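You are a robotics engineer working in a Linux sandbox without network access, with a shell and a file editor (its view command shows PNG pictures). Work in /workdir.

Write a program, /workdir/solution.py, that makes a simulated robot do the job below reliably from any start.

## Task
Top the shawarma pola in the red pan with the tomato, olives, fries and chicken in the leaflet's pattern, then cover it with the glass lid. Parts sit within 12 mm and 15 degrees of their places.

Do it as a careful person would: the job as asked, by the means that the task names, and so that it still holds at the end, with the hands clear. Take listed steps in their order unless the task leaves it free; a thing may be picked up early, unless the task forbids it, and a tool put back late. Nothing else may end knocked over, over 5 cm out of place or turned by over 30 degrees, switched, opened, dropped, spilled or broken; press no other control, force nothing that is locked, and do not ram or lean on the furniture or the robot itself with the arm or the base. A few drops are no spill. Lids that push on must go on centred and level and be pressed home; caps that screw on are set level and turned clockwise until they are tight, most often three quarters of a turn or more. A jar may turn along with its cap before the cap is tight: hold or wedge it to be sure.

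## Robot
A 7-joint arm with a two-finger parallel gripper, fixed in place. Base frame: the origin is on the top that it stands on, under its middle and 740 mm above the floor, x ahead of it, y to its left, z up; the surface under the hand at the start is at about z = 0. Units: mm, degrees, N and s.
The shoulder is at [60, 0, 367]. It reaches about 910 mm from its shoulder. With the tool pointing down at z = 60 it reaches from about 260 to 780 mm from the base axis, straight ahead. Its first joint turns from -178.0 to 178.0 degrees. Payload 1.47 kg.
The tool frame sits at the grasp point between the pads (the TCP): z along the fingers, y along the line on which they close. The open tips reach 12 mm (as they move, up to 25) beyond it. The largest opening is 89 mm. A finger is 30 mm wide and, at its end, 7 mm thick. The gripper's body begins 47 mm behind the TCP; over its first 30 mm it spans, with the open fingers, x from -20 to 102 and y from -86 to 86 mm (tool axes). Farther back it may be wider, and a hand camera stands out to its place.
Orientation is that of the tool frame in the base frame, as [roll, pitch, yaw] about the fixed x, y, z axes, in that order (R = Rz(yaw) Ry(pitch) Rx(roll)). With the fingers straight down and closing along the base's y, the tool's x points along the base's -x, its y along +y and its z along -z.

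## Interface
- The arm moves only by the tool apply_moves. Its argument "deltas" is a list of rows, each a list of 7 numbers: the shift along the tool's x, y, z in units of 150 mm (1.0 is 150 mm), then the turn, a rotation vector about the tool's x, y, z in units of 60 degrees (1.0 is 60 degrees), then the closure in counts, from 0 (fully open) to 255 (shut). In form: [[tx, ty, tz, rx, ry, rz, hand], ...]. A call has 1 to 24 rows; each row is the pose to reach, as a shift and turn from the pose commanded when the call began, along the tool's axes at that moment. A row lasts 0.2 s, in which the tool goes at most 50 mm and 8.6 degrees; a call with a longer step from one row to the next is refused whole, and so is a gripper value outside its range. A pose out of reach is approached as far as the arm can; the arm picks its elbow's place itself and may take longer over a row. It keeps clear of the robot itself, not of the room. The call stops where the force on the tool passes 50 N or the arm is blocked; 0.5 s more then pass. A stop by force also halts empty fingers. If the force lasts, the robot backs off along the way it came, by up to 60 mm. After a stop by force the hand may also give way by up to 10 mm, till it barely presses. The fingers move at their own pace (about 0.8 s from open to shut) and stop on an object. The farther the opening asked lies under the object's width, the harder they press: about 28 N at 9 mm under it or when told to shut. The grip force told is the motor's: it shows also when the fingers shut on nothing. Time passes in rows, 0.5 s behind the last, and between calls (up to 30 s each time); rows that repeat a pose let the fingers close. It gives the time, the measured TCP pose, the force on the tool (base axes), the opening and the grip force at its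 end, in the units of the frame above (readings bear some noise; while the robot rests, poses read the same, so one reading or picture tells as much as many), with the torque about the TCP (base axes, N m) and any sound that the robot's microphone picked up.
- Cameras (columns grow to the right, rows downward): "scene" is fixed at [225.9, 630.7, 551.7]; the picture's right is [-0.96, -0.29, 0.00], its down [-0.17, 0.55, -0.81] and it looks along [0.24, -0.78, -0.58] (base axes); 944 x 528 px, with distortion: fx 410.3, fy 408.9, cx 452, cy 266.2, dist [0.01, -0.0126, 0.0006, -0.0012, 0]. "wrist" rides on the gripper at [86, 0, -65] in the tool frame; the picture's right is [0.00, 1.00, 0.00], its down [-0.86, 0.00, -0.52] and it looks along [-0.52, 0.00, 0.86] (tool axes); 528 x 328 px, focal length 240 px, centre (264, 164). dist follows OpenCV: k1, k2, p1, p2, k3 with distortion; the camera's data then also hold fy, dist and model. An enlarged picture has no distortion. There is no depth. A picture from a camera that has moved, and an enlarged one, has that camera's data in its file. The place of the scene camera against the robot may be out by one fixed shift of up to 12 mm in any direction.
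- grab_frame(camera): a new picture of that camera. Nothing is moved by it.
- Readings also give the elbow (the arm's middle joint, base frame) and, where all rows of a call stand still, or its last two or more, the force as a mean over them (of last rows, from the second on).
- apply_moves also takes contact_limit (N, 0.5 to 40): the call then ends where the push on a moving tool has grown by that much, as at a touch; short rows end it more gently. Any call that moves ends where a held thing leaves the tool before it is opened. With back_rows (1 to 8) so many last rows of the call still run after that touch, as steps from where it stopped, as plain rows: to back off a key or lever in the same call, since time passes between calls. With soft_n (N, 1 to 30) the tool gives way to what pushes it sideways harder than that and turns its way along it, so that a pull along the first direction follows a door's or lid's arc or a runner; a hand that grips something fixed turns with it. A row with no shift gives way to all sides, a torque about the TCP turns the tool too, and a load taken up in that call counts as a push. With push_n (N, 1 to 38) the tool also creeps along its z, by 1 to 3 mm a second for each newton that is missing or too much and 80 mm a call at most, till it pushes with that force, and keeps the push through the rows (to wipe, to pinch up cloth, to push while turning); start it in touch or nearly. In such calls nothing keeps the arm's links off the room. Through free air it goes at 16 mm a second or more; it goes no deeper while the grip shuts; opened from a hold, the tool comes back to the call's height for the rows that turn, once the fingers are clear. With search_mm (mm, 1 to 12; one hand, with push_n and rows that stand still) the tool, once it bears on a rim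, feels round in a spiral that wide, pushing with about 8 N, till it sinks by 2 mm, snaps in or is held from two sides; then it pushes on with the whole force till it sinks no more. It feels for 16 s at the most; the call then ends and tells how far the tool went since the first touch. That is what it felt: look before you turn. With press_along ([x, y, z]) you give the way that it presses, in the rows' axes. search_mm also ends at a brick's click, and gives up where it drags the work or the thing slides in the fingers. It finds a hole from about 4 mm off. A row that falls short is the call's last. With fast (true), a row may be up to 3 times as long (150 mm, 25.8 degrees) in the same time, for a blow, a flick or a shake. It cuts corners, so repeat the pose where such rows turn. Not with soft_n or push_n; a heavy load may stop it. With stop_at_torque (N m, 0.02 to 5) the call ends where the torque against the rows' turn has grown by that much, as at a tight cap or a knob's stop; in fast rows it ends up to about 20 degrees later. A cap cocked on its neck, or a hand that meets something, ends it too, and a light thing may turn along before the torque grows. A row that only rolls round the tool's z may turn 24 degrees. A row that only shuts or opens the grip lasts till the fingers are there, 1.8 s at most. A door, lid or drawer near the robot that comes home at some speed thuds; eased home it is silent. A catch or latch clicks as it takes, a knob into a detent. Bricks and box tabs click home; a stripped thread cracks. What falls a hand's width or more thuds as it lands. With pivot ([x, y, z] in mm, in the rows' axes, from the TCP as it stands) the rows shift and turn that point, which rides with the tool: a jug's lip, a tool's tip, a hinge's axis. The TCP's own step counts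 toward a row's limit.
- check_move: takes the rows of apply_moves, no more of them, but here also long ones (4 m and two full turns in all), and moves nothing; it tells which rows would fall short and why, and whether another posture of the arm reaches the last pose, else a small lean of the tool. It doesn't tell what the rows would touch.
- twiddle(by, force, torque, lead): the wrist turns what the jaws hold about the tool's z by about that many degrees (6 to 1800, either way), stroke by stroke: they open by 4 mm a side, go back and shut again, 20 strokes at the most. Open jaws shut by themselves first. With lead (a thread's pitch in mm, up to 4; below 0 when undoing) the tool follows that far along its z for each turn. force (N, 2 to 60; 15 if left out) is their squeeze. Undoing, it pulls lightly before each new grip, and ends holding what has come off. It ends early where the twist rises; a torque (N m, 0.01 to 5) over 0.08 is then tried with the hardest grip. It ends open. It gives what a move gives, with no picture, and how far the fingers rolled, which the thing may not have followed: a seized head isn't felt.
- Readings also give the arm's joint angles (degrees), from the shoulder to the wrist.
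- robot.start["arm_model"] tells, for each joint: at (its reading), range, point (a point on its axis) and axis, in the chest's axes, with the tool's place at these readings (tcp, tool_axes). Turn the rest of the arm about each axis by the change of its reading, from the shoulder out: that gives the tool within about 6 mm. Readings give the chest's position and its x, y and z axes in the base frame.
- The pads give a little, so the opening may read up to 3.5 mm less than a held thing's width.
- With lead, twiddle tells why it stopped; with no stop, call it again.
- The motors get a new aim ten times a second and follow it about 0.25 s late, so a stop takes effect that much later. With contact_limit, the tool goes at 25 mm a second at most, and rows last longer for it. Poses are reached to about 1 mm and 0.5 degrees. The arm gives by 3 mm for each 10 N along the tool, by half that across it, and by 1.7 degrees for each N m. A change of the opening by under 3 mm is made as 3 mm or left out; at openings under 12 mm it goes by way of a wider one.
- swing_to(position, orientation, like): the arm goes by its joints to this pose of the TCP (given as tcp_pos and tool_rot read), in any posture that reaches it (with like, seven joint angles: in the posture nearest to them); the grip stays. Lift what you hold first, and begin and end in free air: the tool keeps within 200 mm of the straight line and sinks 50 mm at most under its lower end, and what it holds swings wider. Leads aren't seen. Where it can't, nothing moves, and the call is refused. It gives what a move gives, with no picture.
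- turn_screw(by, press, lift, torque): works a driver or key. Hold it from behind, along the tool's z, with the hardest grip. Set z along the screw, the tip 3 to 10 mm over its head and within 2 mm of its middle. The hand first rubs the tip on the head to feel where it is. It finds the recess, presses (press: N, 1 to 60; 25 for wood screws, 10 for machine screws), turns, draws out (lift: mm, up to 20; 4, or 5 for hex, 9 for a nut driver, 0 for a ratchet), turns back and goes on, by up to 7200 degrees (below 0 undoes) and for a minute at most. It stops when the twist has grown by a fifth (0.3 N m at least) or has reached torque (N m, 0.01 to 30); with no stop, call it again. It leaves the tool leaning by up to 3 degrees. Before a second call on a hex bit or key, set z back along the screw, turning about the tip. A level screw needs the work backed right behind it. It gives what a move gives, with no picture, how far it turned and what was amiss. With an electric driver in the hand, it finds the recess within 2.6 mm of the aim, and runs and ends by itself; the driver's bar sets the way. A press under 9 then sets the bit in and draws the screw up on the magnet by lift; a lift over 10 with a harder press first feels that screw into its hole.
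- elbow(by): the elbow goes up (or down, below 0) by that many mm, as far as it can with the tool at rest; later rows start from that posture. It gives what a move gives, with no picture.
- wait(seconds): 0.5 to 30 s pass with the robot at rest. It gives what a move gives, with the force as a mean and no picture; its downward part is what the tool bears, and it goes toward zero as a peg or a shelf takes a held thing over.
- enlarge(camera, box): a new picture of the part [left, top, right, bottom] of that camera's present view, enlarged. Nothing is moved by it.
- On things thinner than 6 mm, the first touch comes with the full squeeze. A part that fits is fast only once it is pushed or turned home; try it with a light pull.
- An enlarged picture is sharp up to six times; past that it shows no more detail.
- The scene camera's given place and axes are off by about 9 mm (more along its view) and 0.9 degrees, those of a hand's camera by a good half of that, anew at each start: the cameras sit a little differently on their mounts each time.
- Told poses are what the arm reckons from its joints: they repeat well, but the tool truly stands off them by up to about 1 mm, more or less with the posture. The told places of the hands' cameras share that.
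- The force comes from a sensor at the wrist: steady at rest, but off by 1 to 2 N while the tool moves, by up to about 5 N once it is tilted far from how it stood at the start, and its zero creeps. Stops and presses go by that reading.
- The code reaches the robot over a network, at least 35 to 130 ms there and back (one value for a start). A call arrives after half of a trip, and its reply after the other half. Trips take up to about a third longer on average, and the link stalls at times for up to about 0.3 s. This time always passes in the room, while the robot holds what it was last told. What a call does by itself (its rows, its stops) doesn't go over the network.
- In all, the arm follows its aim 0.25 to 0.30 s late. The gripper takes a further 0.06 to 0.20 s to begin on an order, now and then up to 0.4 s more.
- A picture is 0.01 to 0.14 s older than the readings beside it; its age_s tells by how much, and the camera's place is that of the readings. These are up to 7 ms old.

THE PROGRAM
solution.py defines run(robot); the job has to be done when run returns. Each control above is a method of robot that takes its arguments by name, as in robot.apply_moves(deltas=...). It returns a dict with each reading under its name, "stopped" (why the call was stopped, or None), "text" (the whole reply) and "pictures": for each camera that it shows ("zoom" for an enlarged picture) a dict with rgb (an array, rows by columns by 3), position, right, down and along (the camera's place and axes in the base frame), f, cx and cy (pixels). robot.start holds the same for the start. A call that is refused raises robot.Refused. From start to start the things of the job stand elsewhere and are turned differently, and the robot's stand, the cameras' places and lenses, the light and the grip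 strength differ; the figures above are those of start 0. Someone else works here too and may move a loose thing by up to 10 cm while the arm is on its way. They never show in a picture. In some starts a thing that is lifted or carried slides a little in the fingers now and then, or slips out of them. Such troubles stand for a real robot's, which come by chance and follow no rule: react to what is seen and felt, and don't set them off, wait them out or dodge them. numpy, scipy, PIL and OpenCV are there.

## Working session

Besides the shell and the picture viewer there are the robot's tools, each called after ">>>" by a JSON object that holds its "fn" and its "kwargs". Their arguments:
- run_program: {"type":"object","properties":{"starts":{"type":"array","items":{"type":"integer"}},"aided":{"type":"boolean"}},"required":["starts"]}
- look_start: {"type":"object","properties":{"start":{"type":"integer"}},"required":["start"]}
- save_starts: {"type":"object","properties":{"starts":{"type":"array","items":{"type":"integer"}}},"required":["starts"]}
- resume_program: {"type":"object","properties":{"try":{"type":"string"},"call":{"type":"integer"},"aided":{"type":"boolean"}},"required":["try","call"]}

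Start 0 reads:
t: 0.0
tcp_pos: [360.3, 95.4, 343.4]
tool_rot: [179.9, 0.0, -180.0]
force: [0.0, 0.0, 0.0]
ft_torque: [0.0, 0.0, 0.0]
grip_width: 88.9
finger_force: 0.0
joint angles: [70.3, -44.4, -41.9, 141.3, -28.6, 76.5, -135.1]
elbow: [33.2, -178.0, 604.0]
chest position: [-0.2, 0.0, 366.9]
chest axes: [[1.0, 0.0, 0.0], [0.0, 1.0, 0.0], [0.0, 0.0, 1.0]]
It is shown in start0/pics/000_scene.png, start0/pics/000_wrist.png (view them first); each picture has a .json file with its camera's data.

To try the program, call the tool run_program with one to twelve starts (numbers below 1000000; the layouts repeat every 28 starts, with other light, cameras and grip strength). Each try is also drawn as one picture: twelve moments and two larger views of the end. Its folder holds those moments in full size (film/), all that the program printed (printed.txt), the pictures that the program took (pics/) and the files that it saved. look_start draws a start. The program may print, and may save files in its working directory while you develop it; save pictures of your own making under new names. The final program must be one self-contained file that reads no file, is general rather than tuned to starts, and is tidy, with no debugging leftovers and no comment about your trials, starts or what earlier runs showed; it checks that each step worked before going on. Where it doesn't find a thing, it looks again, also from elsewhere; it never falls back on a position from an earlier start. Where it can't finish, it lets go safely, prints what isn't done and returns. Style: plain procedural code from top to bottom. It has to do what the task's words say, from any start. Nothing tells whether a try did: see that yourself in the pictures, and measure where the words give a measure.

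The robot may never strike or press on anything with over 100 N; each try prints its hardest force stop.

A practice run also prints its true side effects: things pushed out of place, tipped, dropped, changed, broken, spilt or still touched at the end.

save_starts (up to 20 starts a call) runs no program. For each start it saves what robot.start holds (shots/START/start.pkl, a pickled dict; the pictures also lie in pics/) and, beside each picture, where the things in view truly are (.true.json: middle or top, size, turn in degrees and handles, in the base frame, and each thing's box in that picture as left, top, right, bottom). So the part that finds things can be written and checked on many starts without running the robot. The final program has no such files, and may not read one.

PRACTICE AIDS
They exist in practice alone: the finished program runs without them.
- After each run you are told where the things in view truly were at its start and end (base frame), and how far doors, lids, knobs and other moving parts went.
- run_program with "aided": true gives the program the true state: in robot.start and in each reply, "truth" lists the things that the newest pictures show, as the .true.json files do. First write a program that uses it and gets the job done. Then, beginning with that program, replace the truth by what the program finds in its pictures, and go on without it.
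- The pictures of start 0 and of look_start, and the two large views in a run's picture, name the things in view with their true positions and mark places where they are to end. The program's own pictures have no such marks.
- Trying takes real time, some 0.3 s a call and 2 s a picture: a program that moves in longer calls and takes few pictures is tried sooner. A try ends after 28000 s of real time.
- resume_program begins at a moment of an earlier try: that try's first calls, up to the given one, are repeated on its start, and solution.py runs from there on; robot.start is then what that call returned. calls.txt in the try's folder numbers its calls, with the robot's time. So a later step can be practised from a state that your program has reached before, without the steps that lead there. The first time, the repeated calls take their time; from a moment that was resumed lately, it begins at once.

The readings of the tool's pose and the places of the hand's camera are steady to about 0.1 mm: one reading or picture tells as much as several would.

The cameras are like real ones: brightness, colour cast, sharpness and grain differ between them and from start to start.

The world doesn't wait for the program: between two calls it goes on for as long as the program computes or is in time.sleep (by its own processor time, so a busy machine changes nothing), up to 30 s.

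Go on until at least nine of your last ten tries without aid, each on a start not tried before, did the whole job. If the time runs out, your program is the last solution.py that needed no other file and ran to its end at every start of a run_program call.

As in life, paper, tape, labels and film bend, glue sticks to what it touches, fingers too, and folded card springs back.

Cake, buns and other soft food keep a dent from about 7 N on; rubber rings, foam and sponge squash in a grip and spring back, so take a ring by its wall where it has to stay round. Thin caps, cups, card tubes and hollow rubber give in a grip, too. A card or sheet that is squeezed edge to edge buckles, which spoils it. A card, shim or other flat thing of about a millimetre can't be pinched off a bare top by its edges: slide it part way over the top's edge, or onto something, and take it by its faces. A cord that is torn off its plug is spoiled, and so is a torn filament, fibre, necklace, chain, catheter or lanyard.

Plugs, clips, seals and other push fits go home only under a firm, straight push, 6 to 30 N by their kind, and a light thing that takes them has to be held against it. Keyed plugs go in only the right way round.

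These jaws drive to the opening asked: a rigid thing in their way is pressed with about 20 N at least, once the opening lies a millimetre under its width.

```bash
cd /workdir; ls -laR . | head -50; cat start0/pics/*.json; nproc; free -g; python3 -c "import numpy, scipy, cv2, PIL; print(numpy.__version__, scipy.__version__, cv2.__version__, PIL.__version__)"; python3 --version
```

```text
.:
total 16
drwxr-xr-x  4 agent agent 4096 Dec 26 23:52 .
drwxr-xr-x 22 root  root  4096 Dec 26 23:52 ..
drwxr-xr-x  2 agent agent 4096 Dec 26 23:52 pics
drwxr-xr-x  3 agent agent 4096 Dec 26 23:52 start0

./pics:
total 8
drwxr-xr-x 2 agent agent 4096 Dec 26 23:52 .
drwxr-xr-x 4 agent agent 4096 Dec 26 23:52 ..

./start0:
total 12
drwxr-xr-x 3 agent agent 4096 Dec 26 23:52 .
drwxr-xr-x 4 agent agent 4096 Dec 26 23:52 ..
drwxr-xr-x 2 agent agent 4096 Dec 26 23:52 pics

./start0/pics:
total 980
drwxr-xr-x 2 agent agent   4096 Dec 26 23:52 .
drwxr-xr-x 3 agent agent   4096 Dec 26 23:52 ..
-rw-r--r-- 1 agent agent    271 Jan  1  1970 000_scene.json
-rw-r--r-- 1 agent agent 730697 Jan  1  1970 000_scene.png
-rw-r--r-- 1 agent agent    192 Jan  1  1970 000_wrist.json
-rw-r--r-- 1 agent agent 250220 Jan  1  1970 000_wrist.png
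{"position": [225.9, 630.7, 551.7], "right": [-0.9559, -0.2936, 0.0], "down": [-0.1701, 0.554, -0.815], "along": [0.2393, -0.7791, -0.5795], "f": 410.3, "cx": 452.0, "cy": 266.2, "fy": 408.9, "dist": [0.01, -0.0126, 0.0006, -0.0012, 0], "model": "radial", "age_s": 0.055}{"position": [273.8, 95.4, 408.3], "right": [-0.0009, 1.0, 0.0026], "down": [0.8565, -0.0006, 0.5162], "along": [0.5162, 0.0026, -0.8565], "f": 239.5, "cx": 264.0, "cy": 164.0, "age_s": 0.031}2
               total        used        free      shared  buff/cache   available
Mem:               3           0           3           0           0           3
Swap:              0           0           0
2.3.5 1.16.1 4.12.0 12.3.0
Python 3.13.15
```

View /workdir/start0/pics/000_scene.png

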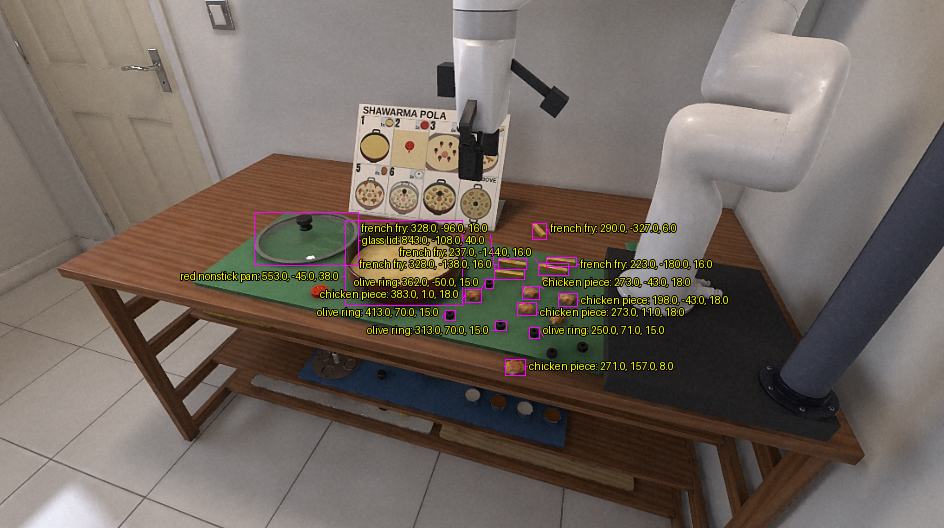

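View /workdir/start0/pics/000_wrist.png

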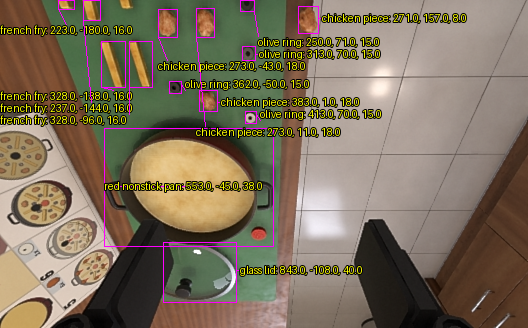

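>>> {"fn": "save_starts", "kwargs": {"starts": [0,1,2,3,4,5,6,7,8,9,10,11,12,13,14,15,16,17,18,19]}}

```text
shots/0: start.pkl, pics/000_scene.true.json, pics/000_wrist.true.json
shots/1: start.pkl, pics/000_scene.true.json, pics/000_wrist.true.json
shots/2: start.pkl, pics/000_scene.true.json, pics/000_wrist.true.json
shots/3: start.pkl, pics/000_scene.true.json, pics/000_wrist.true.json
shots/4: start.pkl, pics/000_scene.true.json, pics/000_wrist.true.json
shots/5: start.pkl, pics/000_scene.true.json, pics/000_wrist.true.json
shots/6: start.pkl, pics/000_scene.true.json, pics/000_wrist.true.json
shots/7: start.pkl, pics/000_scene.true.json, pics/000_wrist.true.json
shots/8: start.pkl, pics/000_scene.true.json, pics/000_wrist.true.json
shots/9: start.pkl, pics/000_scene.true.json, pics/000_wrist.true.json
shots/10: start.pkl, pics/000_scene.true.json, pics/000_wrist.true.json
shots/11: start.pkl, pics/000_scene.true.json, pics/000_wrist.true.json
shots/12: start.pkl, pics/000_scene.true.json, pics/000_wrist.true.json
shots/13: start.pkl, pics/000_scene.true.json, pics/000_wrist.true.json
shots/14: start.pkl, pics/000_scene.true.json, pics/000_wrist.true.json
shots/15: start.pkl, pics/000_scene.true.json, pics/000_wrist.true.json
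shots/16: start.pkl, pics/000_scene.true.json, pics/000_wrist.true.json
shots/17: start.pkl, pics/000_scene.true.json, pics/000_wrist.true.json
shots/18: start.pkl, pics/000_scene.true.json, pics/000_wrist.true.json
shots/19: start.pkl, pics/000_scene.true.json, pics/000_wrist.true.json
```

>>> {"fn": "save_starts", "kwargs": {"starts": [20,21,22,23,24,25,26,27]}}

```text
shots/20: start.pkl, pics/000_scene.true.json, pics/000_wrist.true.json
shots/21: start.pkl, pics/000_scene.true.json, pics/000_wrist.true.json
shots/22: start.pkl, pics/000_scene.true.json, pics/000_wrist.true.json
shots/23: start.pkl, pics/000_scene.true.json, pics/000_wrist.true.json
shots/24: start.pkl, pics/000_scene.true.json, pics/000_wrist.true.json
shots/25: start.pkl, pics/000_scene.true.json, pics/000_wrist.true.json
shots/26: start.pkl, pics/000_scene.true.json, pics/000_wrist.true.json
shots/27: start.pkl, pics/000_scene.true.json, pics/000_wrist.true.json
```

```bash
cd /workdir; ls -R shots/0; cat shots/0/pics/000_scene.true.json; echo; cat shots/0/pics/000_wrist.true.json; echo; python3 -c "
import pickle
d=pickle.load(open('shots/0/start.pkl','rb'))
for k,v in d.items():
    if k=='pictures':
        for c,p in v.items(): print(c,{a:(b if a!='rgb' else b.shape) for a,b in p.items()})
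    else: print(k,v)
"
```

```text
shots/0:
pics
start.pkl

shots/0/pics:
000_scene.json
000_scene.png
000_scene.true.json
000_wrist.json
000_wrist.png
000_wrist.true.json
{"time_s": 0.0, "things": [{"name": "red nonstick pan", "centre": [553.0, -45.0, 38.0], "size": [249.0, 316.0, 55.0], "yaw": -180.0, "tilt": 0, "foot_top_z": [10.0, 65.0], "box": [345, 220, 462, 305]}, {"name": "glass lid", "centre": [843.0, -108.0, 40.0], "size": [249.0, 249.0, 60.0], "yaw": 91.0, "tilt": 0, "foot_top_z": [10.0, 70.0], "box": [254, 212, 358, 265]}, {"name": "french fry", "centre": [290.0, -327.0, 6.0], "size": [64.0, 12.0, 12.0], "yaw": 123.0, "tilt": 0, "foot_top_z": [0.0, 12.0], "box": [532, 223, 546, 239]}, {"name": "chicken piece", "centre": [383.0, 1.0, 18.0], "size": [34.0, 23.0, 16.0], "yaw": -154.0, "tilt": 0, "foot_top_z": [10.0, 26.0], "box": [465, 289, 481, 302]}, {"name": "olive ring", "centre": [413.0, 70.0, 15.0], "size": [19.0, 19.0, 10.0], "yaw": 0.0, "tilt": 0, "foot_top_z": [10.0, 20.0], "box": [445, 310, 455, 320]}, {"name": "french fry", "centre": [223.0, -180.0, 16.0], "size": [64.0, 12.0, 12.0], "yaw": -175.0, "tilt": 0, "foot_top_z": [10.0, 22.0], "box": [546, 257, 576, 266]}, {"name": "chicken piece", "centre": [273.0, -43.0, 18.0], "size": [34.0, 23.0, 16.0], "yaw": 165.0, "tilt": 0, "foot_top_z": [10.0, 26.0], "box": [522, 286, 539, 299]}, {"name": "olive ring", "centre": [362.0, -50.0, 15.0], "size": [19.0, 19.0, 10.0], "yaw": -62.0, "tilt": 0, "foot_top_z": [10.0, 20.0], "box": [485, 279, 493, 288]}, {"name": "french fry", "centre": [328.0, -138.0, 16.0], "size": [64.0, 12.0, 12.0], "yaw": -179.0, "tilt": 0, "foot_top_z": [10.0, 22.0], "box": [498, 258, 526, 269]}, {"name": "chicken piece", "centre": [198.0, -43.0, 18.0], "size": [34.0, 23.0, 16.0], "yaw":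 176.0, "tilt": 0, "foot_top_z": [10.0, 26.0], "box": [558, 293, 577, 306]}, {"name": "olive ring", "centre": [313.0, 70.0, 15.0], "size": [19.0, 19.0, 10.0], "yaw": 0.0, "tilt": 0, "foot_top_z": [10.0, 20.0], "box": [495, 321, 506, 330]}, {"name": "french fry", "centre": [237.0, -144.0, 16.0], "size": [64.0, 12.0, 12.0], "yaw": 177.0, "tilt": 0, "foot_top_z": [10.0, 22.0], "box": [538, 263, 568, 275]}, {"name": "chicken piece", "centre": [271.0, 157.0, 8.0], "size": [34.0, 23.0, 16.0], "yaw": -152.0, "tilt": 180, "foot_top_z": [0.0, 16.0], "box": [505, 359, 525, 375]}, {"name": "olive ring", "centre": [250.0, 71.0, 15.0], "size": [19.0, 19.0, 10.0], "yaw": 160.0, "tilt": 0, "foot_top_z": [10.0, 20.0], "box": [529, 327, 539, 338]}, {"name": "french fry", "centre": [328.0, -96.0, 16.0], "size": [64.0, 12.0, 12.0], "yaw": -176.0, "tilt": 0, "foot_top_z": [10.0, 22.0], "box": [494, 269, 524, 279]}, {"name": "chicken piece", "centre": [273.0, 11.0, 18.0], "size": [34.0, 23.0, 16.0], "yaw": -178.0, "tilt": 0, "foot_top_z": [10.0, 26.0], "box": [517, 302, 536, 315]}]}
{"time_s": 0.0, "things": [{"name": "red nonstick pan", "centre": [553.0, -45.0, 38.0], "size": [249.0, 316.0, 55.0], "yaw": -180.0, "tilt": 0, "foot_top_z": [10.0, 65.0], "box": [104, 128, 273, 246]}, {"name": "glass lid", "centre": [843.0, -108.0, 40.0], "size": [249.0, 249.0, 60.0], "yaw": 91.0, "tilt": 0, "foot_top_z": [10.0, 70.0], "box": [163, 242, 236, 302]}, {"name": "french fry", "centre": [290.0, -327.0, 6.0], "size": [64.0, 12.0, 12.0], "yaw": 123.0, "tilt": 0, "foot_top_z": [0.0, 12.0]}, {"name": "chicken piece", "centre": [383.0, 1.0, 18.0], "size": [34.0, 23.0, 16.0], "yaw": -154.0, "tilt": 0, "foot_top_z": [10.0, 26.0], "box": [199, 90, 217, 111]}, {"name": "olive ring", "centre": [413.0, 70.0, 15.0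], "size": [19.0, 19.0, 10.0], "yaw": 0.0, "tilt": 0, "foot_top_z": [10.0, 20.0], "box": [245, 111, 256, 123]}, {"name": "french fry", "centre": [223.0, -180.0, 16.0], "size": [64.0, 12.0, 12.0], "yaw": -175.0, "tilt": 0, "foot_top_z": [10.0, 22.0], "box": [58, 0, 74, 9]}, {"name": "chicken piece", "centre": [273.0, -43.0, 18.0], "size": [34.0, 23.0, 16.0], "yaw": 165.0, "tilt": 0, "foot_top_z": [10.0, 26.0], "box": [158, 9, 177, 37]}, {"name": "olive ring", "centre": [362.0, -50.0, 15.0], "size": [19.0, 19.0, 10.0], "yaw": -62.0, "tilt": 0, "foot_top_z": [10.0, 20.0], "box": [169, 81, 181, 93]}, {"name": "french fry", "centre": [328.0, -138.0, 16.0], "size": [64.0, 12.0, 12.0], "yaw": -179.0, "tilt": 0, "foot_top_z": [10.0, 22.0], "box": [101, 41, 125, 87]}, {"name": "chicken piece", "centre": [198.0, -43.0, 18.0], "size": [34.0, 23.0, 16.0], "yaw": 176.0, "tilt": 0, "foot_top_z": [10.0, 26.0]}, {"name": "olive ring", "centre": [313.0, 70.0, 15.0], "size": [19.0, 19.0, 10.0], "yaw": 0.0, "tilt": 0, "foot_top_z": [10.0, 20.0], "box": [242, 46, 255, 60]}, {"name": "french fry", "centre": [237.0, -144.0, 16.0], "size": [64.0, 12.0, 12.0], "yaw": 177.0, "tilt": 0, "foot_top_z": [10.0, 22.0], "box": [83, 0, 100, 20]}, {"name": "chicken piece", "centre": [271.0, 157.0, 8.0], "size": [34.0, 23.0, 16.0], "yaw": -152.0, "tilt": 180, "foot_top_z": [0.0, 16.0], "box": [298, 6, 318, 33]}, {"name": "olive ring", "centre": [250.0, 71.0, 15.0], "size": [19.0, 19.0, 10.0], "yaw": 160.0, "tilt": 0, "foot_top_z": [10.0, 20.0], "box": [240, 0, 254, 11]}, {"name": "french fry", "centre": [328.0, -96.0, 16.0], "size": [64.0, 12.0, 12.0], "yaw": -176.0, "tilt": 0, "foot_top_z": [10.0, 22.0], "box": [129, 41, 152, 87]}, {"name": "chicken piece", "centre": [273.0, 11.0, 18.0], "size": [34.0, 23.0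, 16.0], "yaw": -178.0, "tilt": 0, "foot_top_z": [10.0, 26.0], "box": [196, 8, 214, 37]}]}
stopped None
text t: 0.0
tcp_pos: [360.3, 95.4, 343.4]
tool_rot: [179.9, 0.0, -180.0]
force: [0.0, 0.0, 0.0]
ft_torque: [0.0, 0.0, 0.0]
grip_width: 88.9
finger_force: 0.0
joint angles: [70.3, -44.4, -41.9, 141.3, -28.6, 76.5, -135.1]
elbow: [33.2, -178.0, 604.0]
chest position: [-0.2, 0.0, 366.9]
chest axes: [[1.0, 0.0, 0.0], [0.0, 1.0, 0.0], [0.0, 0.0, 1.0]]
t 0.0
tcp_pos [360.3, 95.4, 343.4]
tool_rot [179.9, 0.0, -180.0]
force [0.0, 0.0, 0.0]
ft_torque [0.0, 0.0, 0.0]
grip_width 88.9
finger_force 0.0
joint angles [70.3, -44.4, -41.9, 141.3, -28.6, 76.5, -135.1]
elbow [33.2, -178.0, 604.0]
chest position [-0.2, 0.0, 366.9]
chest axes [[1.0, 0.0, 0.0], [0.0, 1.0, 0.0], [0.0, 0.0, 1.0]]
scene {'position': array([225.9, 630.7, 551.7]), 'right': array([-0.9559, -0.2936,  0.    ]), 'down': array([-0.1701,  0.554 , -0.815 ]), 'along': array([ 0.2393, -0.7791, -0.5795]), 'f': 410.3, 'cx': 452.0, 'cy': 266.2, 'fy': 408.9, 'dist': array([ 0.01  , -0.0126,  0.0006, -0.0012,  0.    ]), 'model': 'radial', 'age_s': 0.055, 'rgb': (528, 944, 3)}
wrist {'position': array([273.8,  95.4, 408.3]), 'right': array([-9.0e-04,  1.0e+00,  2.6e-03]), 'down': array([ 8.565e-01, -6.000e-04,  5.162e-01]), 'along': array([ 0.5162,  0.0026, -0.8565]), 'f': 239.5, 'cx': 264.0, 'cy': 164.0, 'age_s': 0.031, 'rgb': (328, 528, 3)}
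arm_model {'at': [70.27, -44.39, -41.85, 141.33, -28.62, 76.53, -135.1], 'range': [[-175.0, 175.0], [-116.0, 118.0], [-175.0, 175.0], [-3.0, 181.0], [-175.0, 175.0], [-95.0, 178.0], [-175.0, 175.0]], 'point': [[60.0, 0.0, 0.0], [60.0, 0.0, 0.0], [-9.2, -192.9, 209.4], [33.2, -178.4, 236.8], [306.7, 41.5, 223.3], [306.7, 41.5, 223.3], [360.5, 95.2, 126.3]], 'axis': [[0.0, 0.0, 1.0], [-0.9413, 0.3376, 0.0], [-0.2361, -0.6585, 0.7146], [-0.5402, 0.7003, 0.4667], [0.6891, 0.6864, -0.2324], [-0.7056, 0.7086, 0.0009], [-0.0003, 0.001, -1.0]], 'slides': [False, False, False, False, False, False, False], 'tcp': [360.4, 95.3, -23.4], 'tool_axes': [[-1.0, 0.0003, 0.0003], [0.0003, 1.0, 0.001], [-0.0003, 0.001, -1.0]]}
```

View /workdir/shots/0/pics/000_scene.png

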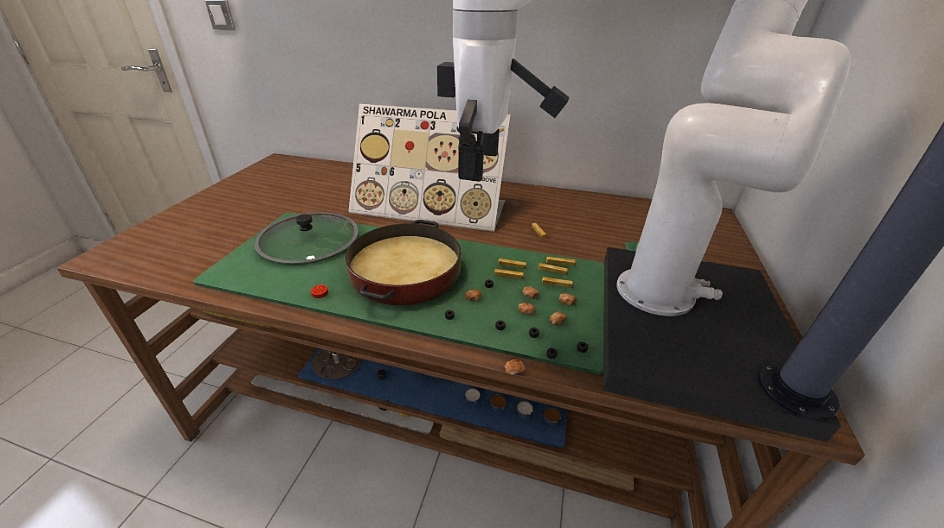

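```bash
cd /workdir; mkdir -p tmp; python3 -c "
from PIL import Image, ImageDraw
for g in range(0,28,6):
    W=Image.new('RGB',(944*2,528*3))
    for i in range(g,min(g+6,28)):
        im=Image.open(f'shots/{i}/pics/000_scene.png').convert('RGB')
        ImageDraw.Draw(im).text((5,5),str(i),fill=(255,0,0),font_size=30)
        W.paste(im,((i-g)%2*944,(i-g)//2*528))
    W.save(f'tmp/m{g}.png')
"
python3 -c "
import json,pickle
for i in range(28):
    d=pickle.load(open(f'shots/{i}/start.pkl','rb'))
    print(i,d['tcp_pos'],d['tool_rot'],d['joint angles'],d['pictures']['scene']['position'],d['pictures']['scene']['f'],d['pictures']['scene']['rgb'].shape,d['pictures']['wrist']['f'],d['pictures']['wrist']['rgb'].shape)
    T={}
    for c in ['scene','wrist']:
        for t in json.load(open(f'shots/{i}/pics/000_{c}.true.json'))['things']:
            T[(t['name'],tuple(t['centre']))]=t
    from collections import Counter
    print('   ',dict(Counter(k[0] for k in T)))
    for k,t in T.items():
        if k[0] not in('french fry','olive ring','chicken piece'): print('    ',k,t['size'],t['yaw'],t['tilt'],t['foot_top_z'])
"
```

```text
0 [360.3, 95.4, 343.4] [179.9, 0.0, -180.0] [70.3, -44.4, -41.9, 141.3, -28.6, 76.5, -135.1] [225.9 630.7 551.7] 410.3 (528, 944, 3) 239.5 (328, 528, 3)
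    {'red nonstick pan': 1, 'glass lid': 1, 'french fry': 5, 'chicken piece': 5, 'olive ring': 4}
     ('red nonstick pan', (553.0, -45.0, 38.0)) [249.0, 316.0, 55.0] -180.0 0 [10.0, 65.0]
     ('glass lid', (843.0, -108.0, 40.0)) [249.0, 249.0, 60.0] 91.0 0 [10.0, 70.0]
1 [432.8, -165.2, 335.4] [-179.9, 0.0, -179.9] [-59.8, -14.6, 33.3, 128.2, 8.8, 64.3, 148.7] [409.2 490.6 706. ] 363.6 (528, 944, 3) 239.5 (328, 528, 3)
    {'red nonstick pan': 1, 'glass lid': 1, 'french fry': 5, 'chicken piece': 5, 'olive ring': 4}
     ('red nonstick pan', (553.0, -45.0, 38.0)) [249.0, 316.0, 55.0] -180.0 0 [10.0, 65.0]
     ('glass lid', (843.0, -65.0, 40.0)) [249.0, 249.0, 60.0] 180.0 0 [10.0, 70.0]
2 [305.7, -191.7, 327.5] [-180.0, 0.0, 180.0] [-54.3, -32.6, 14.2, 145.6, 8.3, 66.4, 134.4] [ 55.4 635.4 707.7] 362.2 (528, 944, 3) 239.5 (328, 528, 3)
    {'red nonstick pan': 1, 'glass lid': 1, 'french fry': 5, 'chicken piece': 5, 'olive ring': 4}
     ('red nonstick pan', (553.0, -95.0, 38.0)) [249.0, 316.0, 55.0] -180.0 0 [10.0, 65.0]
     ('glass lid', (872.0, -45.0, 40.0)) [249.0, 249.0, 60.0] 90.0 0 [10.0, 70.0]
3 [439.8, 58.1, 310.6] [-180.0, 0.0, 180.0] [83.0, -39.9, -63.4, 133.2, -37.2, 71.5, -140.4] [224.1 482.4 550. ] 406.7 (528, 944, 3) 239.5 (328, 528, 3)
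    {'red nonstick pan': 1, 'glass lid': 1, 'french fry': 5, 'chicken piece': 5, 'olive ring': 4}
     ('red nonstick pan', (553.0, -45.0, 38.0)) [249.0, 316.0, 55.0] -180.0 0 [10.0, 65.0]
     ('glass lid', (891.0, -67.0, 40.0)) [249.0, 249.0, 60.0] 175.0 0 [10.0, 70.0]
4 [369.9, -321.6, 276.3] [-180.0, -0.1, -179.9] [-46.1, -0.9, 0.1, 126.7, -0.1, 54.3, 133.9] [216.  482.6 709.9] 396.8 (528, 944, 3) 239.5 (328, 528, 3)
    {'red nonstick pan': 1, 'glass lid': 1, 'french fry': 5, 'chicken piece': 5, 'olive ring': 4}
     ('red nonstick pan', (553.0, -45.0, 38.0)) [249.0, 316.0, 55.0] -180.0 0 [10.0, 65.0]
     ('glass lid', (898.0, -85.0, 40.0)) [249.0, 249.0, 60.0] -4.0 0 [10.0, 70.0]
5 [447.6, 99.9, 328.1] [-179.9, 0.0, 179.9] [91.7, -37.7, -64.8, 128.3, -35.3, 73.4, -136.1] [412.6 489.  548.7] 403.4 (528, 944, 3) 239.5 (328, 528, 3)
    {'red nonstick pan': 1, 'glass lid': 1, 'french fry': 5, 'chicken piece': 5, 'olive ring': 4}
     ('red nonstick pan', (553.0, -45.0, 38.0)) [249.0, 316.0, 55.0] -180.0 0 [10.0, 65.0]
     ('glass lid', (843.0, -65.0, 40.0)) [249.0, 249.0, 60.0] 180.0 0 [10.0, 70.0]
6 [417.9, -137.8, 322.7] [-180.0, 0.0, -180.0] [-46.8, -17.7, 23.8, 134.2, 8.0, 62.3, 152.2] [415.7 490.  709.6] 342.7 (528, 944, 3) 239.5 (328, 528, 3)
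    {'red nonstick pan': 1, 'glass lid': 1, 'french fry': 5, 'chicken piece': 5, 'olive ring': 4}
     ('red nonstick pan', (553.0, -45.0, 38.0)) [249.0, 316.0, 55.0] -180.0 0 [10.0, 65.0]
     ('glass lid', (886.0, -42.0, 40.0)) [249.0, 249.0, 60.0] 180.0 0 [10.0, 70.0]
7 [459.0, -55.9, 288.6] [179.9, -0.1, -179.8] [-95.9, -52.5, 72.1, 130.2, 50.5, 78.2, 131.9] [218.  634.2 708. ] 417.8 (528, 944, 3) 239.5 (328, 528, 3)
    {'red nonstick pan': 1, 'glass lid': 1, 'french fry': 5, 'chicken piece': 5, 'olive ring': 4}
     ('red nonstick pan', (553.0, -45.0, 38.0)) [249.0, 316.0, 55.0] -180.0 0 [10.0, 65.0]
     ('glass lid', (851.0, -93.0, 40.0)) [249.0, 249.0, 60.0] -176.0 0 [10.0, 70.0]
8 [414.9, 156.3, 298.8] [-180.0, 0.0, -179.9] [76.9, -21.5, -49.4, 135.6, -18.7, 60.2, -140.9] [231.9 642.2 706.7] 407.5 (528, 944, 3) 239.5 (328, 528, 3)
    {'red nonstick pan': 1, 'glass lid': 1, 'french fry': 5, 'chicken piece': 5, 'olive ring': 4}
     ('red nonstick pan', (553.0, -45.0, 38.0)) [249.0, 316.0, 55.0] -180.0 0 [10.0, 65.0]
     ('glass lid', (843.0, -65.0, 40.0)) [249.0, 249.0, 60.0] -180.0 0 [10.0, 70.0]
9 [381.6, -259.6, 288.6] [-180.0, 0.0, 180.0] [-46.5, -8.2, 7.4, 132.4, 1.3, 55.7, 140.1] [411.1 483.7 552. ] 425.2 (528, 944, 3) 239.5 (328, 528, 3)
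    {'red nonstick pan': 1, 'glass lid': 1, 'french fry': 5, 'chicken piece': 5, 'olive ring': 4}
     ('red nonstick pan', (553.0, -45.0, 38.0)) [249.0, 316.0, 55.0] -180.0 0 [10.0, 65.0]
     ('glass lid', (904.0, -77.0, 40.0)) [249.0, 249.0, 60.0] -94.0 0 [10.0, 70.0]
10 [441.2, -141.2, 303.5] [180.0, 0.1, -179.9] [-108.8, -52.8, 70.7, 128.2, 49.7, 80.3, 119.9] [393.1 627.4 559.6] 349.9 (528, 944, 3) 239.5 (328, 528, 3)
    {'red nonstick pan': 1, 'glass lid': 1, 'french fry': 5, 'chicken piece': 5, 'olive ring': 4}
     ('red nonstick pan', (553.0, -45.0, 38.0)) [249.0, 316.0, 55.0] -180.0 0 [10.0, 65.0]
     ('glass lid', (873.0, 27.0, 40.0)) [249.0, 249.0, 60.0] 79.0 0 [10.0, 70.0]
11 [454.3, 88.9, 306.2] [180.0, 0.0, -180.0] [90.4, -35.2, -67.8, 130.2, -34.9, 68.8, -139.0] [219.8 629.7 552.7] 421.8 (528, 944, 3) 239.5 (328, 528, 3)
    {'red nonstick pan': 1, 'glass lid': 1, 'french fry': 5, 'chicken piece': 5, 'olive ring': 4}
     ('red nonstick pan', (553.0, -45.0, 38.0)) [249.0, 316.0, 55.0] -180.0 0 [10.0, 65.0]
     ('glass lid', (860.0, 21.0, 40.0)) [249.0, 249.0, 60.0] 90.0 0 [10.0, 70.0]
12 [450.7, 104.4, 276.9] [180.0, -0.1, -180.0] [91.0, -28.9, -70.3, 133.6, -31.2, 61.0, -140.3] [239.9 638.4 557.9] 342.7 (528, 944, 3) 239.5 (328, 528, 3)
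    {'red nonstick pan': 1, 'glass lid': 1, 'french fry': 5, 'chicken piece': 5, 'olive ring': 4}
     ('red nonstick pan', (553.0, -45.0, 38.0)) [249.0, 316.0, 55.0] -180.0 0 [10.0, 65.0]
     ('glass lid', (907.0, -60.0, 40.0)) [249.0, 249.0, 60.0] 30.0 0 [10.0, 70.0]
13 [339.7, -233.0, 323.7] [180.0, 0.1, 180.0] [-49.6, -20.5, 8.9, 137.7, 3.6, 62.5, 137.2] [235.1 637.  551.3] 423.2 (528, 944, 3) 239.5 (328, 528, 3)
    {'red nonstick pan': 1, 'glass lid': 1, 'french fry': 5, 'chicken piece': 5, 'olive ring': 4}
     ('red nonstick pan', (557.0, -41.0, 38.0)) [249.0, 316.0, 55.0] 180.0 0 [10.0, 65.0]
     ('glass lid', (876.0, -5.0, 40.0)) [249.0, 249.0, 60.0] -81.0 0 [10.0, 70.0]
14 [387.2, 111.6, 271.1] [180.0, 0.0, -179.9] [69.5, -30.0, -47.9, 145.6, -25.9, 58.3, -140.1] [237.  639.1 552.7] 388.1 (528, 944, 3) 239.5 (328, 528, 3)
    {'red nonstick pan': 1, 'glass lid': 1, 'french fry': 5, 'chicken piece': 5, 'olive ring': 4}
     ('red nonstick pan', (553.0, -45.0, 38.0)) [249.0, 316.0, 55.0] -180.0 0 [10.0, 65.0]
     ('glass lid', (895.0, 18.0, 40.0)) [249.0, 249.0, 60.0] 148.0 0 [10.0, 70.0]
15 [462.5, -266.6, 262.8] [180.0, -0.1, -179.9] [-51.0, 7.0, 18.0, 120.0, -2.7, 53.5, 148.4] [217.  479.  554.2] 367.1 (528, 944, 3) 239.5 (328, 528, 3)
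    {'red nonstick pan': 1, 'glass lid': 1, 'french fry': 5, 'chicken piece': 5, 'olive ring': 4}
     ('red nonstick pan', (553.0, -45.0, 38.0)) [249.0, 316.0, 55.0] -180.0 0 [10.0, 65.0]
     ('glass lid', (843.0, -65.0, 40.0)) [249.0, 249.0, 60.0] 180.0 0 [10.0, 70.0]
16 [287.9, 283.1, 303.4] [-179.9, 0.0, -179.9] [42.7, -19.1, 7.9, 140.1, 3.0, 59.0, -131.4] [ 70.1 637.2 560.3] 350.0 (528, 944, 3) 239.5 (328, 528, 3)
    {'red nonstick pan': 1, 'glass lid': 1, 'french fry': 5, 'chicken piece': 5, 'olive ring': 4}
     ('red nonstick pan', (556.0, -38.0, 38.0)) [249.0, 316.0, 55.0] 180.0 0 [10.0, 65.0]
     ('glass lid', (846.0, -60.0, 40.0)) [249.0, 249.0, 60.0] 180.0 0 [10.0, 70.0]
17 [308.8, -185.0, 335.7] [-180.0, 0.0, -180.0] [-53.6, -33.4, 14.5, 144.7, 8.5, 68.0, 135.3] [394.7 480.9 552.1] 422.5 (528, 944, 3) 239.5 (328, 528, 3)
    {'red nonstick pan': 1, 'glass lid': 1, 'french fry': 5, 'chicken piece': 5, 'olive ring': 4}
     ('red nonstick pan', (560.0, -31.0, 38.0)) [249.0, 316.0, 55.0] -180.0 0 [10.0, 65.0]
     ('glass lid', (905.0, 26.0, 40.0)) [249.0, 249.0, 60.0] 22.0 0 [10.0, 70.0]
18 [412.5, 182.2, 308.5] [180.0, 0.0, -180.0] [72.4, -17.3, -42.1, 133.2, -13.2, 60.5, -141.8] [228.1 632.3 710.6] 454.6 (528, 944, 3) 239.5 (328, 528, 3)
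    {'red nonstick pan': 1, 'glass lid': 1, 'french fry': 5, 'chicken piece': 5, 'olive ring': 4}
     ('red nonstick pan', (553.0, -45.0, 38.0)) [249.0, 316.0, 55.0] -180.0 0 [10.0, 65.0]
     ('glass lid', (872.0, 3.0, 40.0)) [249.0, 249.0, 60.0] -3.0 0 [10.0, 70.0]
19 [486.4, -159.5, 256.2] [180.0, 0.1, 179.9] [3.3, 2.4, -24.0, 126.7, 1.3, 51.1, 158.6] [237.7 496.3 710.1] 342.7 (528, 944, 3) 239.5 (328, 528, 3)
    {'red nonstick pan': 1, 'glass lid': 1, 'french fry': 5, 'chicken piece': 5, 'olive ring': 4}
     ('red nonstick pan', (553.0, -45.0, 38.0)) [249.0, 316.0, 55.0] -180.0 0 [10.0, 65.0]
     ('glass lid', (897.0, -28.0, 40.0)) [249.0, 249.0, 60.0] 164.0 0 [10.0, 70.0]
20 [459.1, 58.4, 306.1] [-179.9, 0.0, -180.0] [87.4, -37.5, -68.4, 130.2, -37.0, 70.1, -141.7] [401.5 635.5 707. ] 391.2 (528, 944, 3) 239.5 (328, 528, 3)
    {'red nonstick pan': 1, 'glass lid': 1, 'french fry': 5, 'chicken piece': 5, 'olive ring': 4}
     ('red nonstick pan', (553.0, -45.0, 38.0)) [249.0, 316.0, 55.0] -180.0 0 [10.0, 65.0]
     ('glass lid', (909.0, -31.0, 40.0)) [249.0, 249.0, 60.0] 158.0 0 [10.0, 70.0]
21 [464.9, 263.3, 303.3] [-180.0, 0.1, 180.0] [16.7, 4.0, 16.7, 116.4, -1.4, 59.7, -145.9] [ 58.4 479.9 555.2] 409.0 (528, 944, 3) 239.5 (328, 528, 3)
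    {'red nonstick pan': 1, 'glass lid': 1, 'french fry': 5, 'chicken piece': 5, 'olive ring': 4}
     ('red nonstick pan', (555.0, -54.0, 38.0)) [249.0, 316.0, 55.0] 179.0 0 [10.0, 65.0]
     ('glass lid', (909.0, -17.0, 40.0)) [249.0, 249.0, 60.0] 85.0 0 [10.0, 70.0]
22 [450.4, -108.4, 345.2] [-180.0, 0.1, -179.9] [-102.5, -50.3, 65.9, 124.1, 44.9, 84.3, 126.9] [404.1 479.6 713.6] 360.6 (528, 944, 3) 239.5 (328, 528, 3)
    {'red nonstick pan': 1, 'glass lid': 1, 'french fry': 5, 'chicken piece': 5, 'olive ring': 4}
     ('red nonstick pan', (553.0, -45.0, 38.0)) [249.0, 316.0, 55.0] -180.0 0 [10.0, 65.0]
     ('glass lid', (894.0, -20.0, 40.0)) [249.0, 249.0, 60.0] 161.0 0 [10.0, 70.0]
23 [440.1, -143.8, 305.7] [180.0, 0.0, 180.0] [-56.3, -12.9, 33.8, 131.9, 8.3, 59.1, 152.5] [237.4 640.5 552.2] 374.2 (528, 944, 3) 239.5 (328, 528, 3)
    {'red nonstick pan': 1, 'glass lid': 1, 'french fry': 5, 'chicken piece': 5, 'olive ring': 4}
     ('red nonstick pan', (553.0, -45.0, 38.0)) [249.0, 316.0, 55.0] -180.0 0 [10.0, 65.0]
     ('glass lid', (843.0, -65.0, 40.0)) [249.0, 249.0, 60.0] 180.0 0 [10.0, 70.0]
24 [437.8, -21.2, 293.9] [-180.0, 0.0, 179.9] [-99.2, 56.2, 112.6, 134.1, -51.0, 81.0, -141.3] [221.9 632.5 709.7] 467.0 (528, 944, 3) 239.5 (328, 528, 3)
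    {'red nonstick pan': 1, 'glass lid': 1, 'french fry': 5, 'chicken piece': 5, 'olive ring': 4}
     ('red nonstick pan', (559.0, -44.0, 38.0)) [249.0, 316.0, 55.0] -179.0 0 [10.0, 65.0]
     ('glass lid', (906.0, 2.0, 40.0)) [249.0, 249.0, 60.0] 176.0 0 [10.0, 70.0]
25 [460.8, -51.7, 274.9] [179.9, 0.1, -179.8] [-95.5, -52.0, 74.1, 131.3, 51.6, 75.9, 132.3] [410.3 487.  707.7] 436.8 (528, 944, 3) 239.5 (328, 528, 3)
    {'red nonstick pan': 1, 'glass lid': 1, 'french fry': 5, 'chicken piece': 5, 'olive ring': 4}
     ('red nonstick pan', (553.0, -45.0, 38.0)) [249.0, 316.0, 55.0] -180.0 0 [10.0, 65.0]
     ('glass lid', (874.0, 6.0, 40.0)) [249.0, 249.0, 60.0] 177.0 0 [10.0, 70.0]
26 [440.8, 61.9, 362.5] [-179.9, 0.1, -179.9] [86.4, -43.7, -59.4, 126.3, -37.1, 81.7, -138.2] [ 70.5 641.2 556.3] 366.3 (528, 944, 3) 239.5 (328, 528, 3)
    {'red nonstick pan': 1, 'glass lid': 1, 'french fry': 5, 'chicken piece': 5, 'olive ring': 4}
     ('red nonstick pan', (553.0, -45.0, 38.0)) [249.0, 316.0, 55.0] -180.0 0 [10.0, 65.0]
     ('glass lid', (874.0, -60.0, 40.0)) [249.0, 249.0, 60.0] -90.0 0 [10.0, 70.0]
27 [409.6, 214.2, 357.1] [-179.9, -0.1, -179.9] [51.0, -13.0, -17.9, 124.9, -4.3, 67.7, -144.9] [400.6 479.3 553.4] 401.1 (528, 944, 3) 239.5 (328, 528, 3)
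    {'red nonstick pan': 1, 'glass lid': 1, 'french fry': 5, 'chicken piece': 5, 'olive ring': 4}
     ('red nonstick pan', (553.0, -45.0, 38.0)) [249.0, 316.0, 55.0] -180.0 0 [10.0, 65.0]
     ('glass lid', (866.0, -75.0, 40.0)) [249.0, 249.0, 60.0] -7.0 0 [10.0, 70.0]
```

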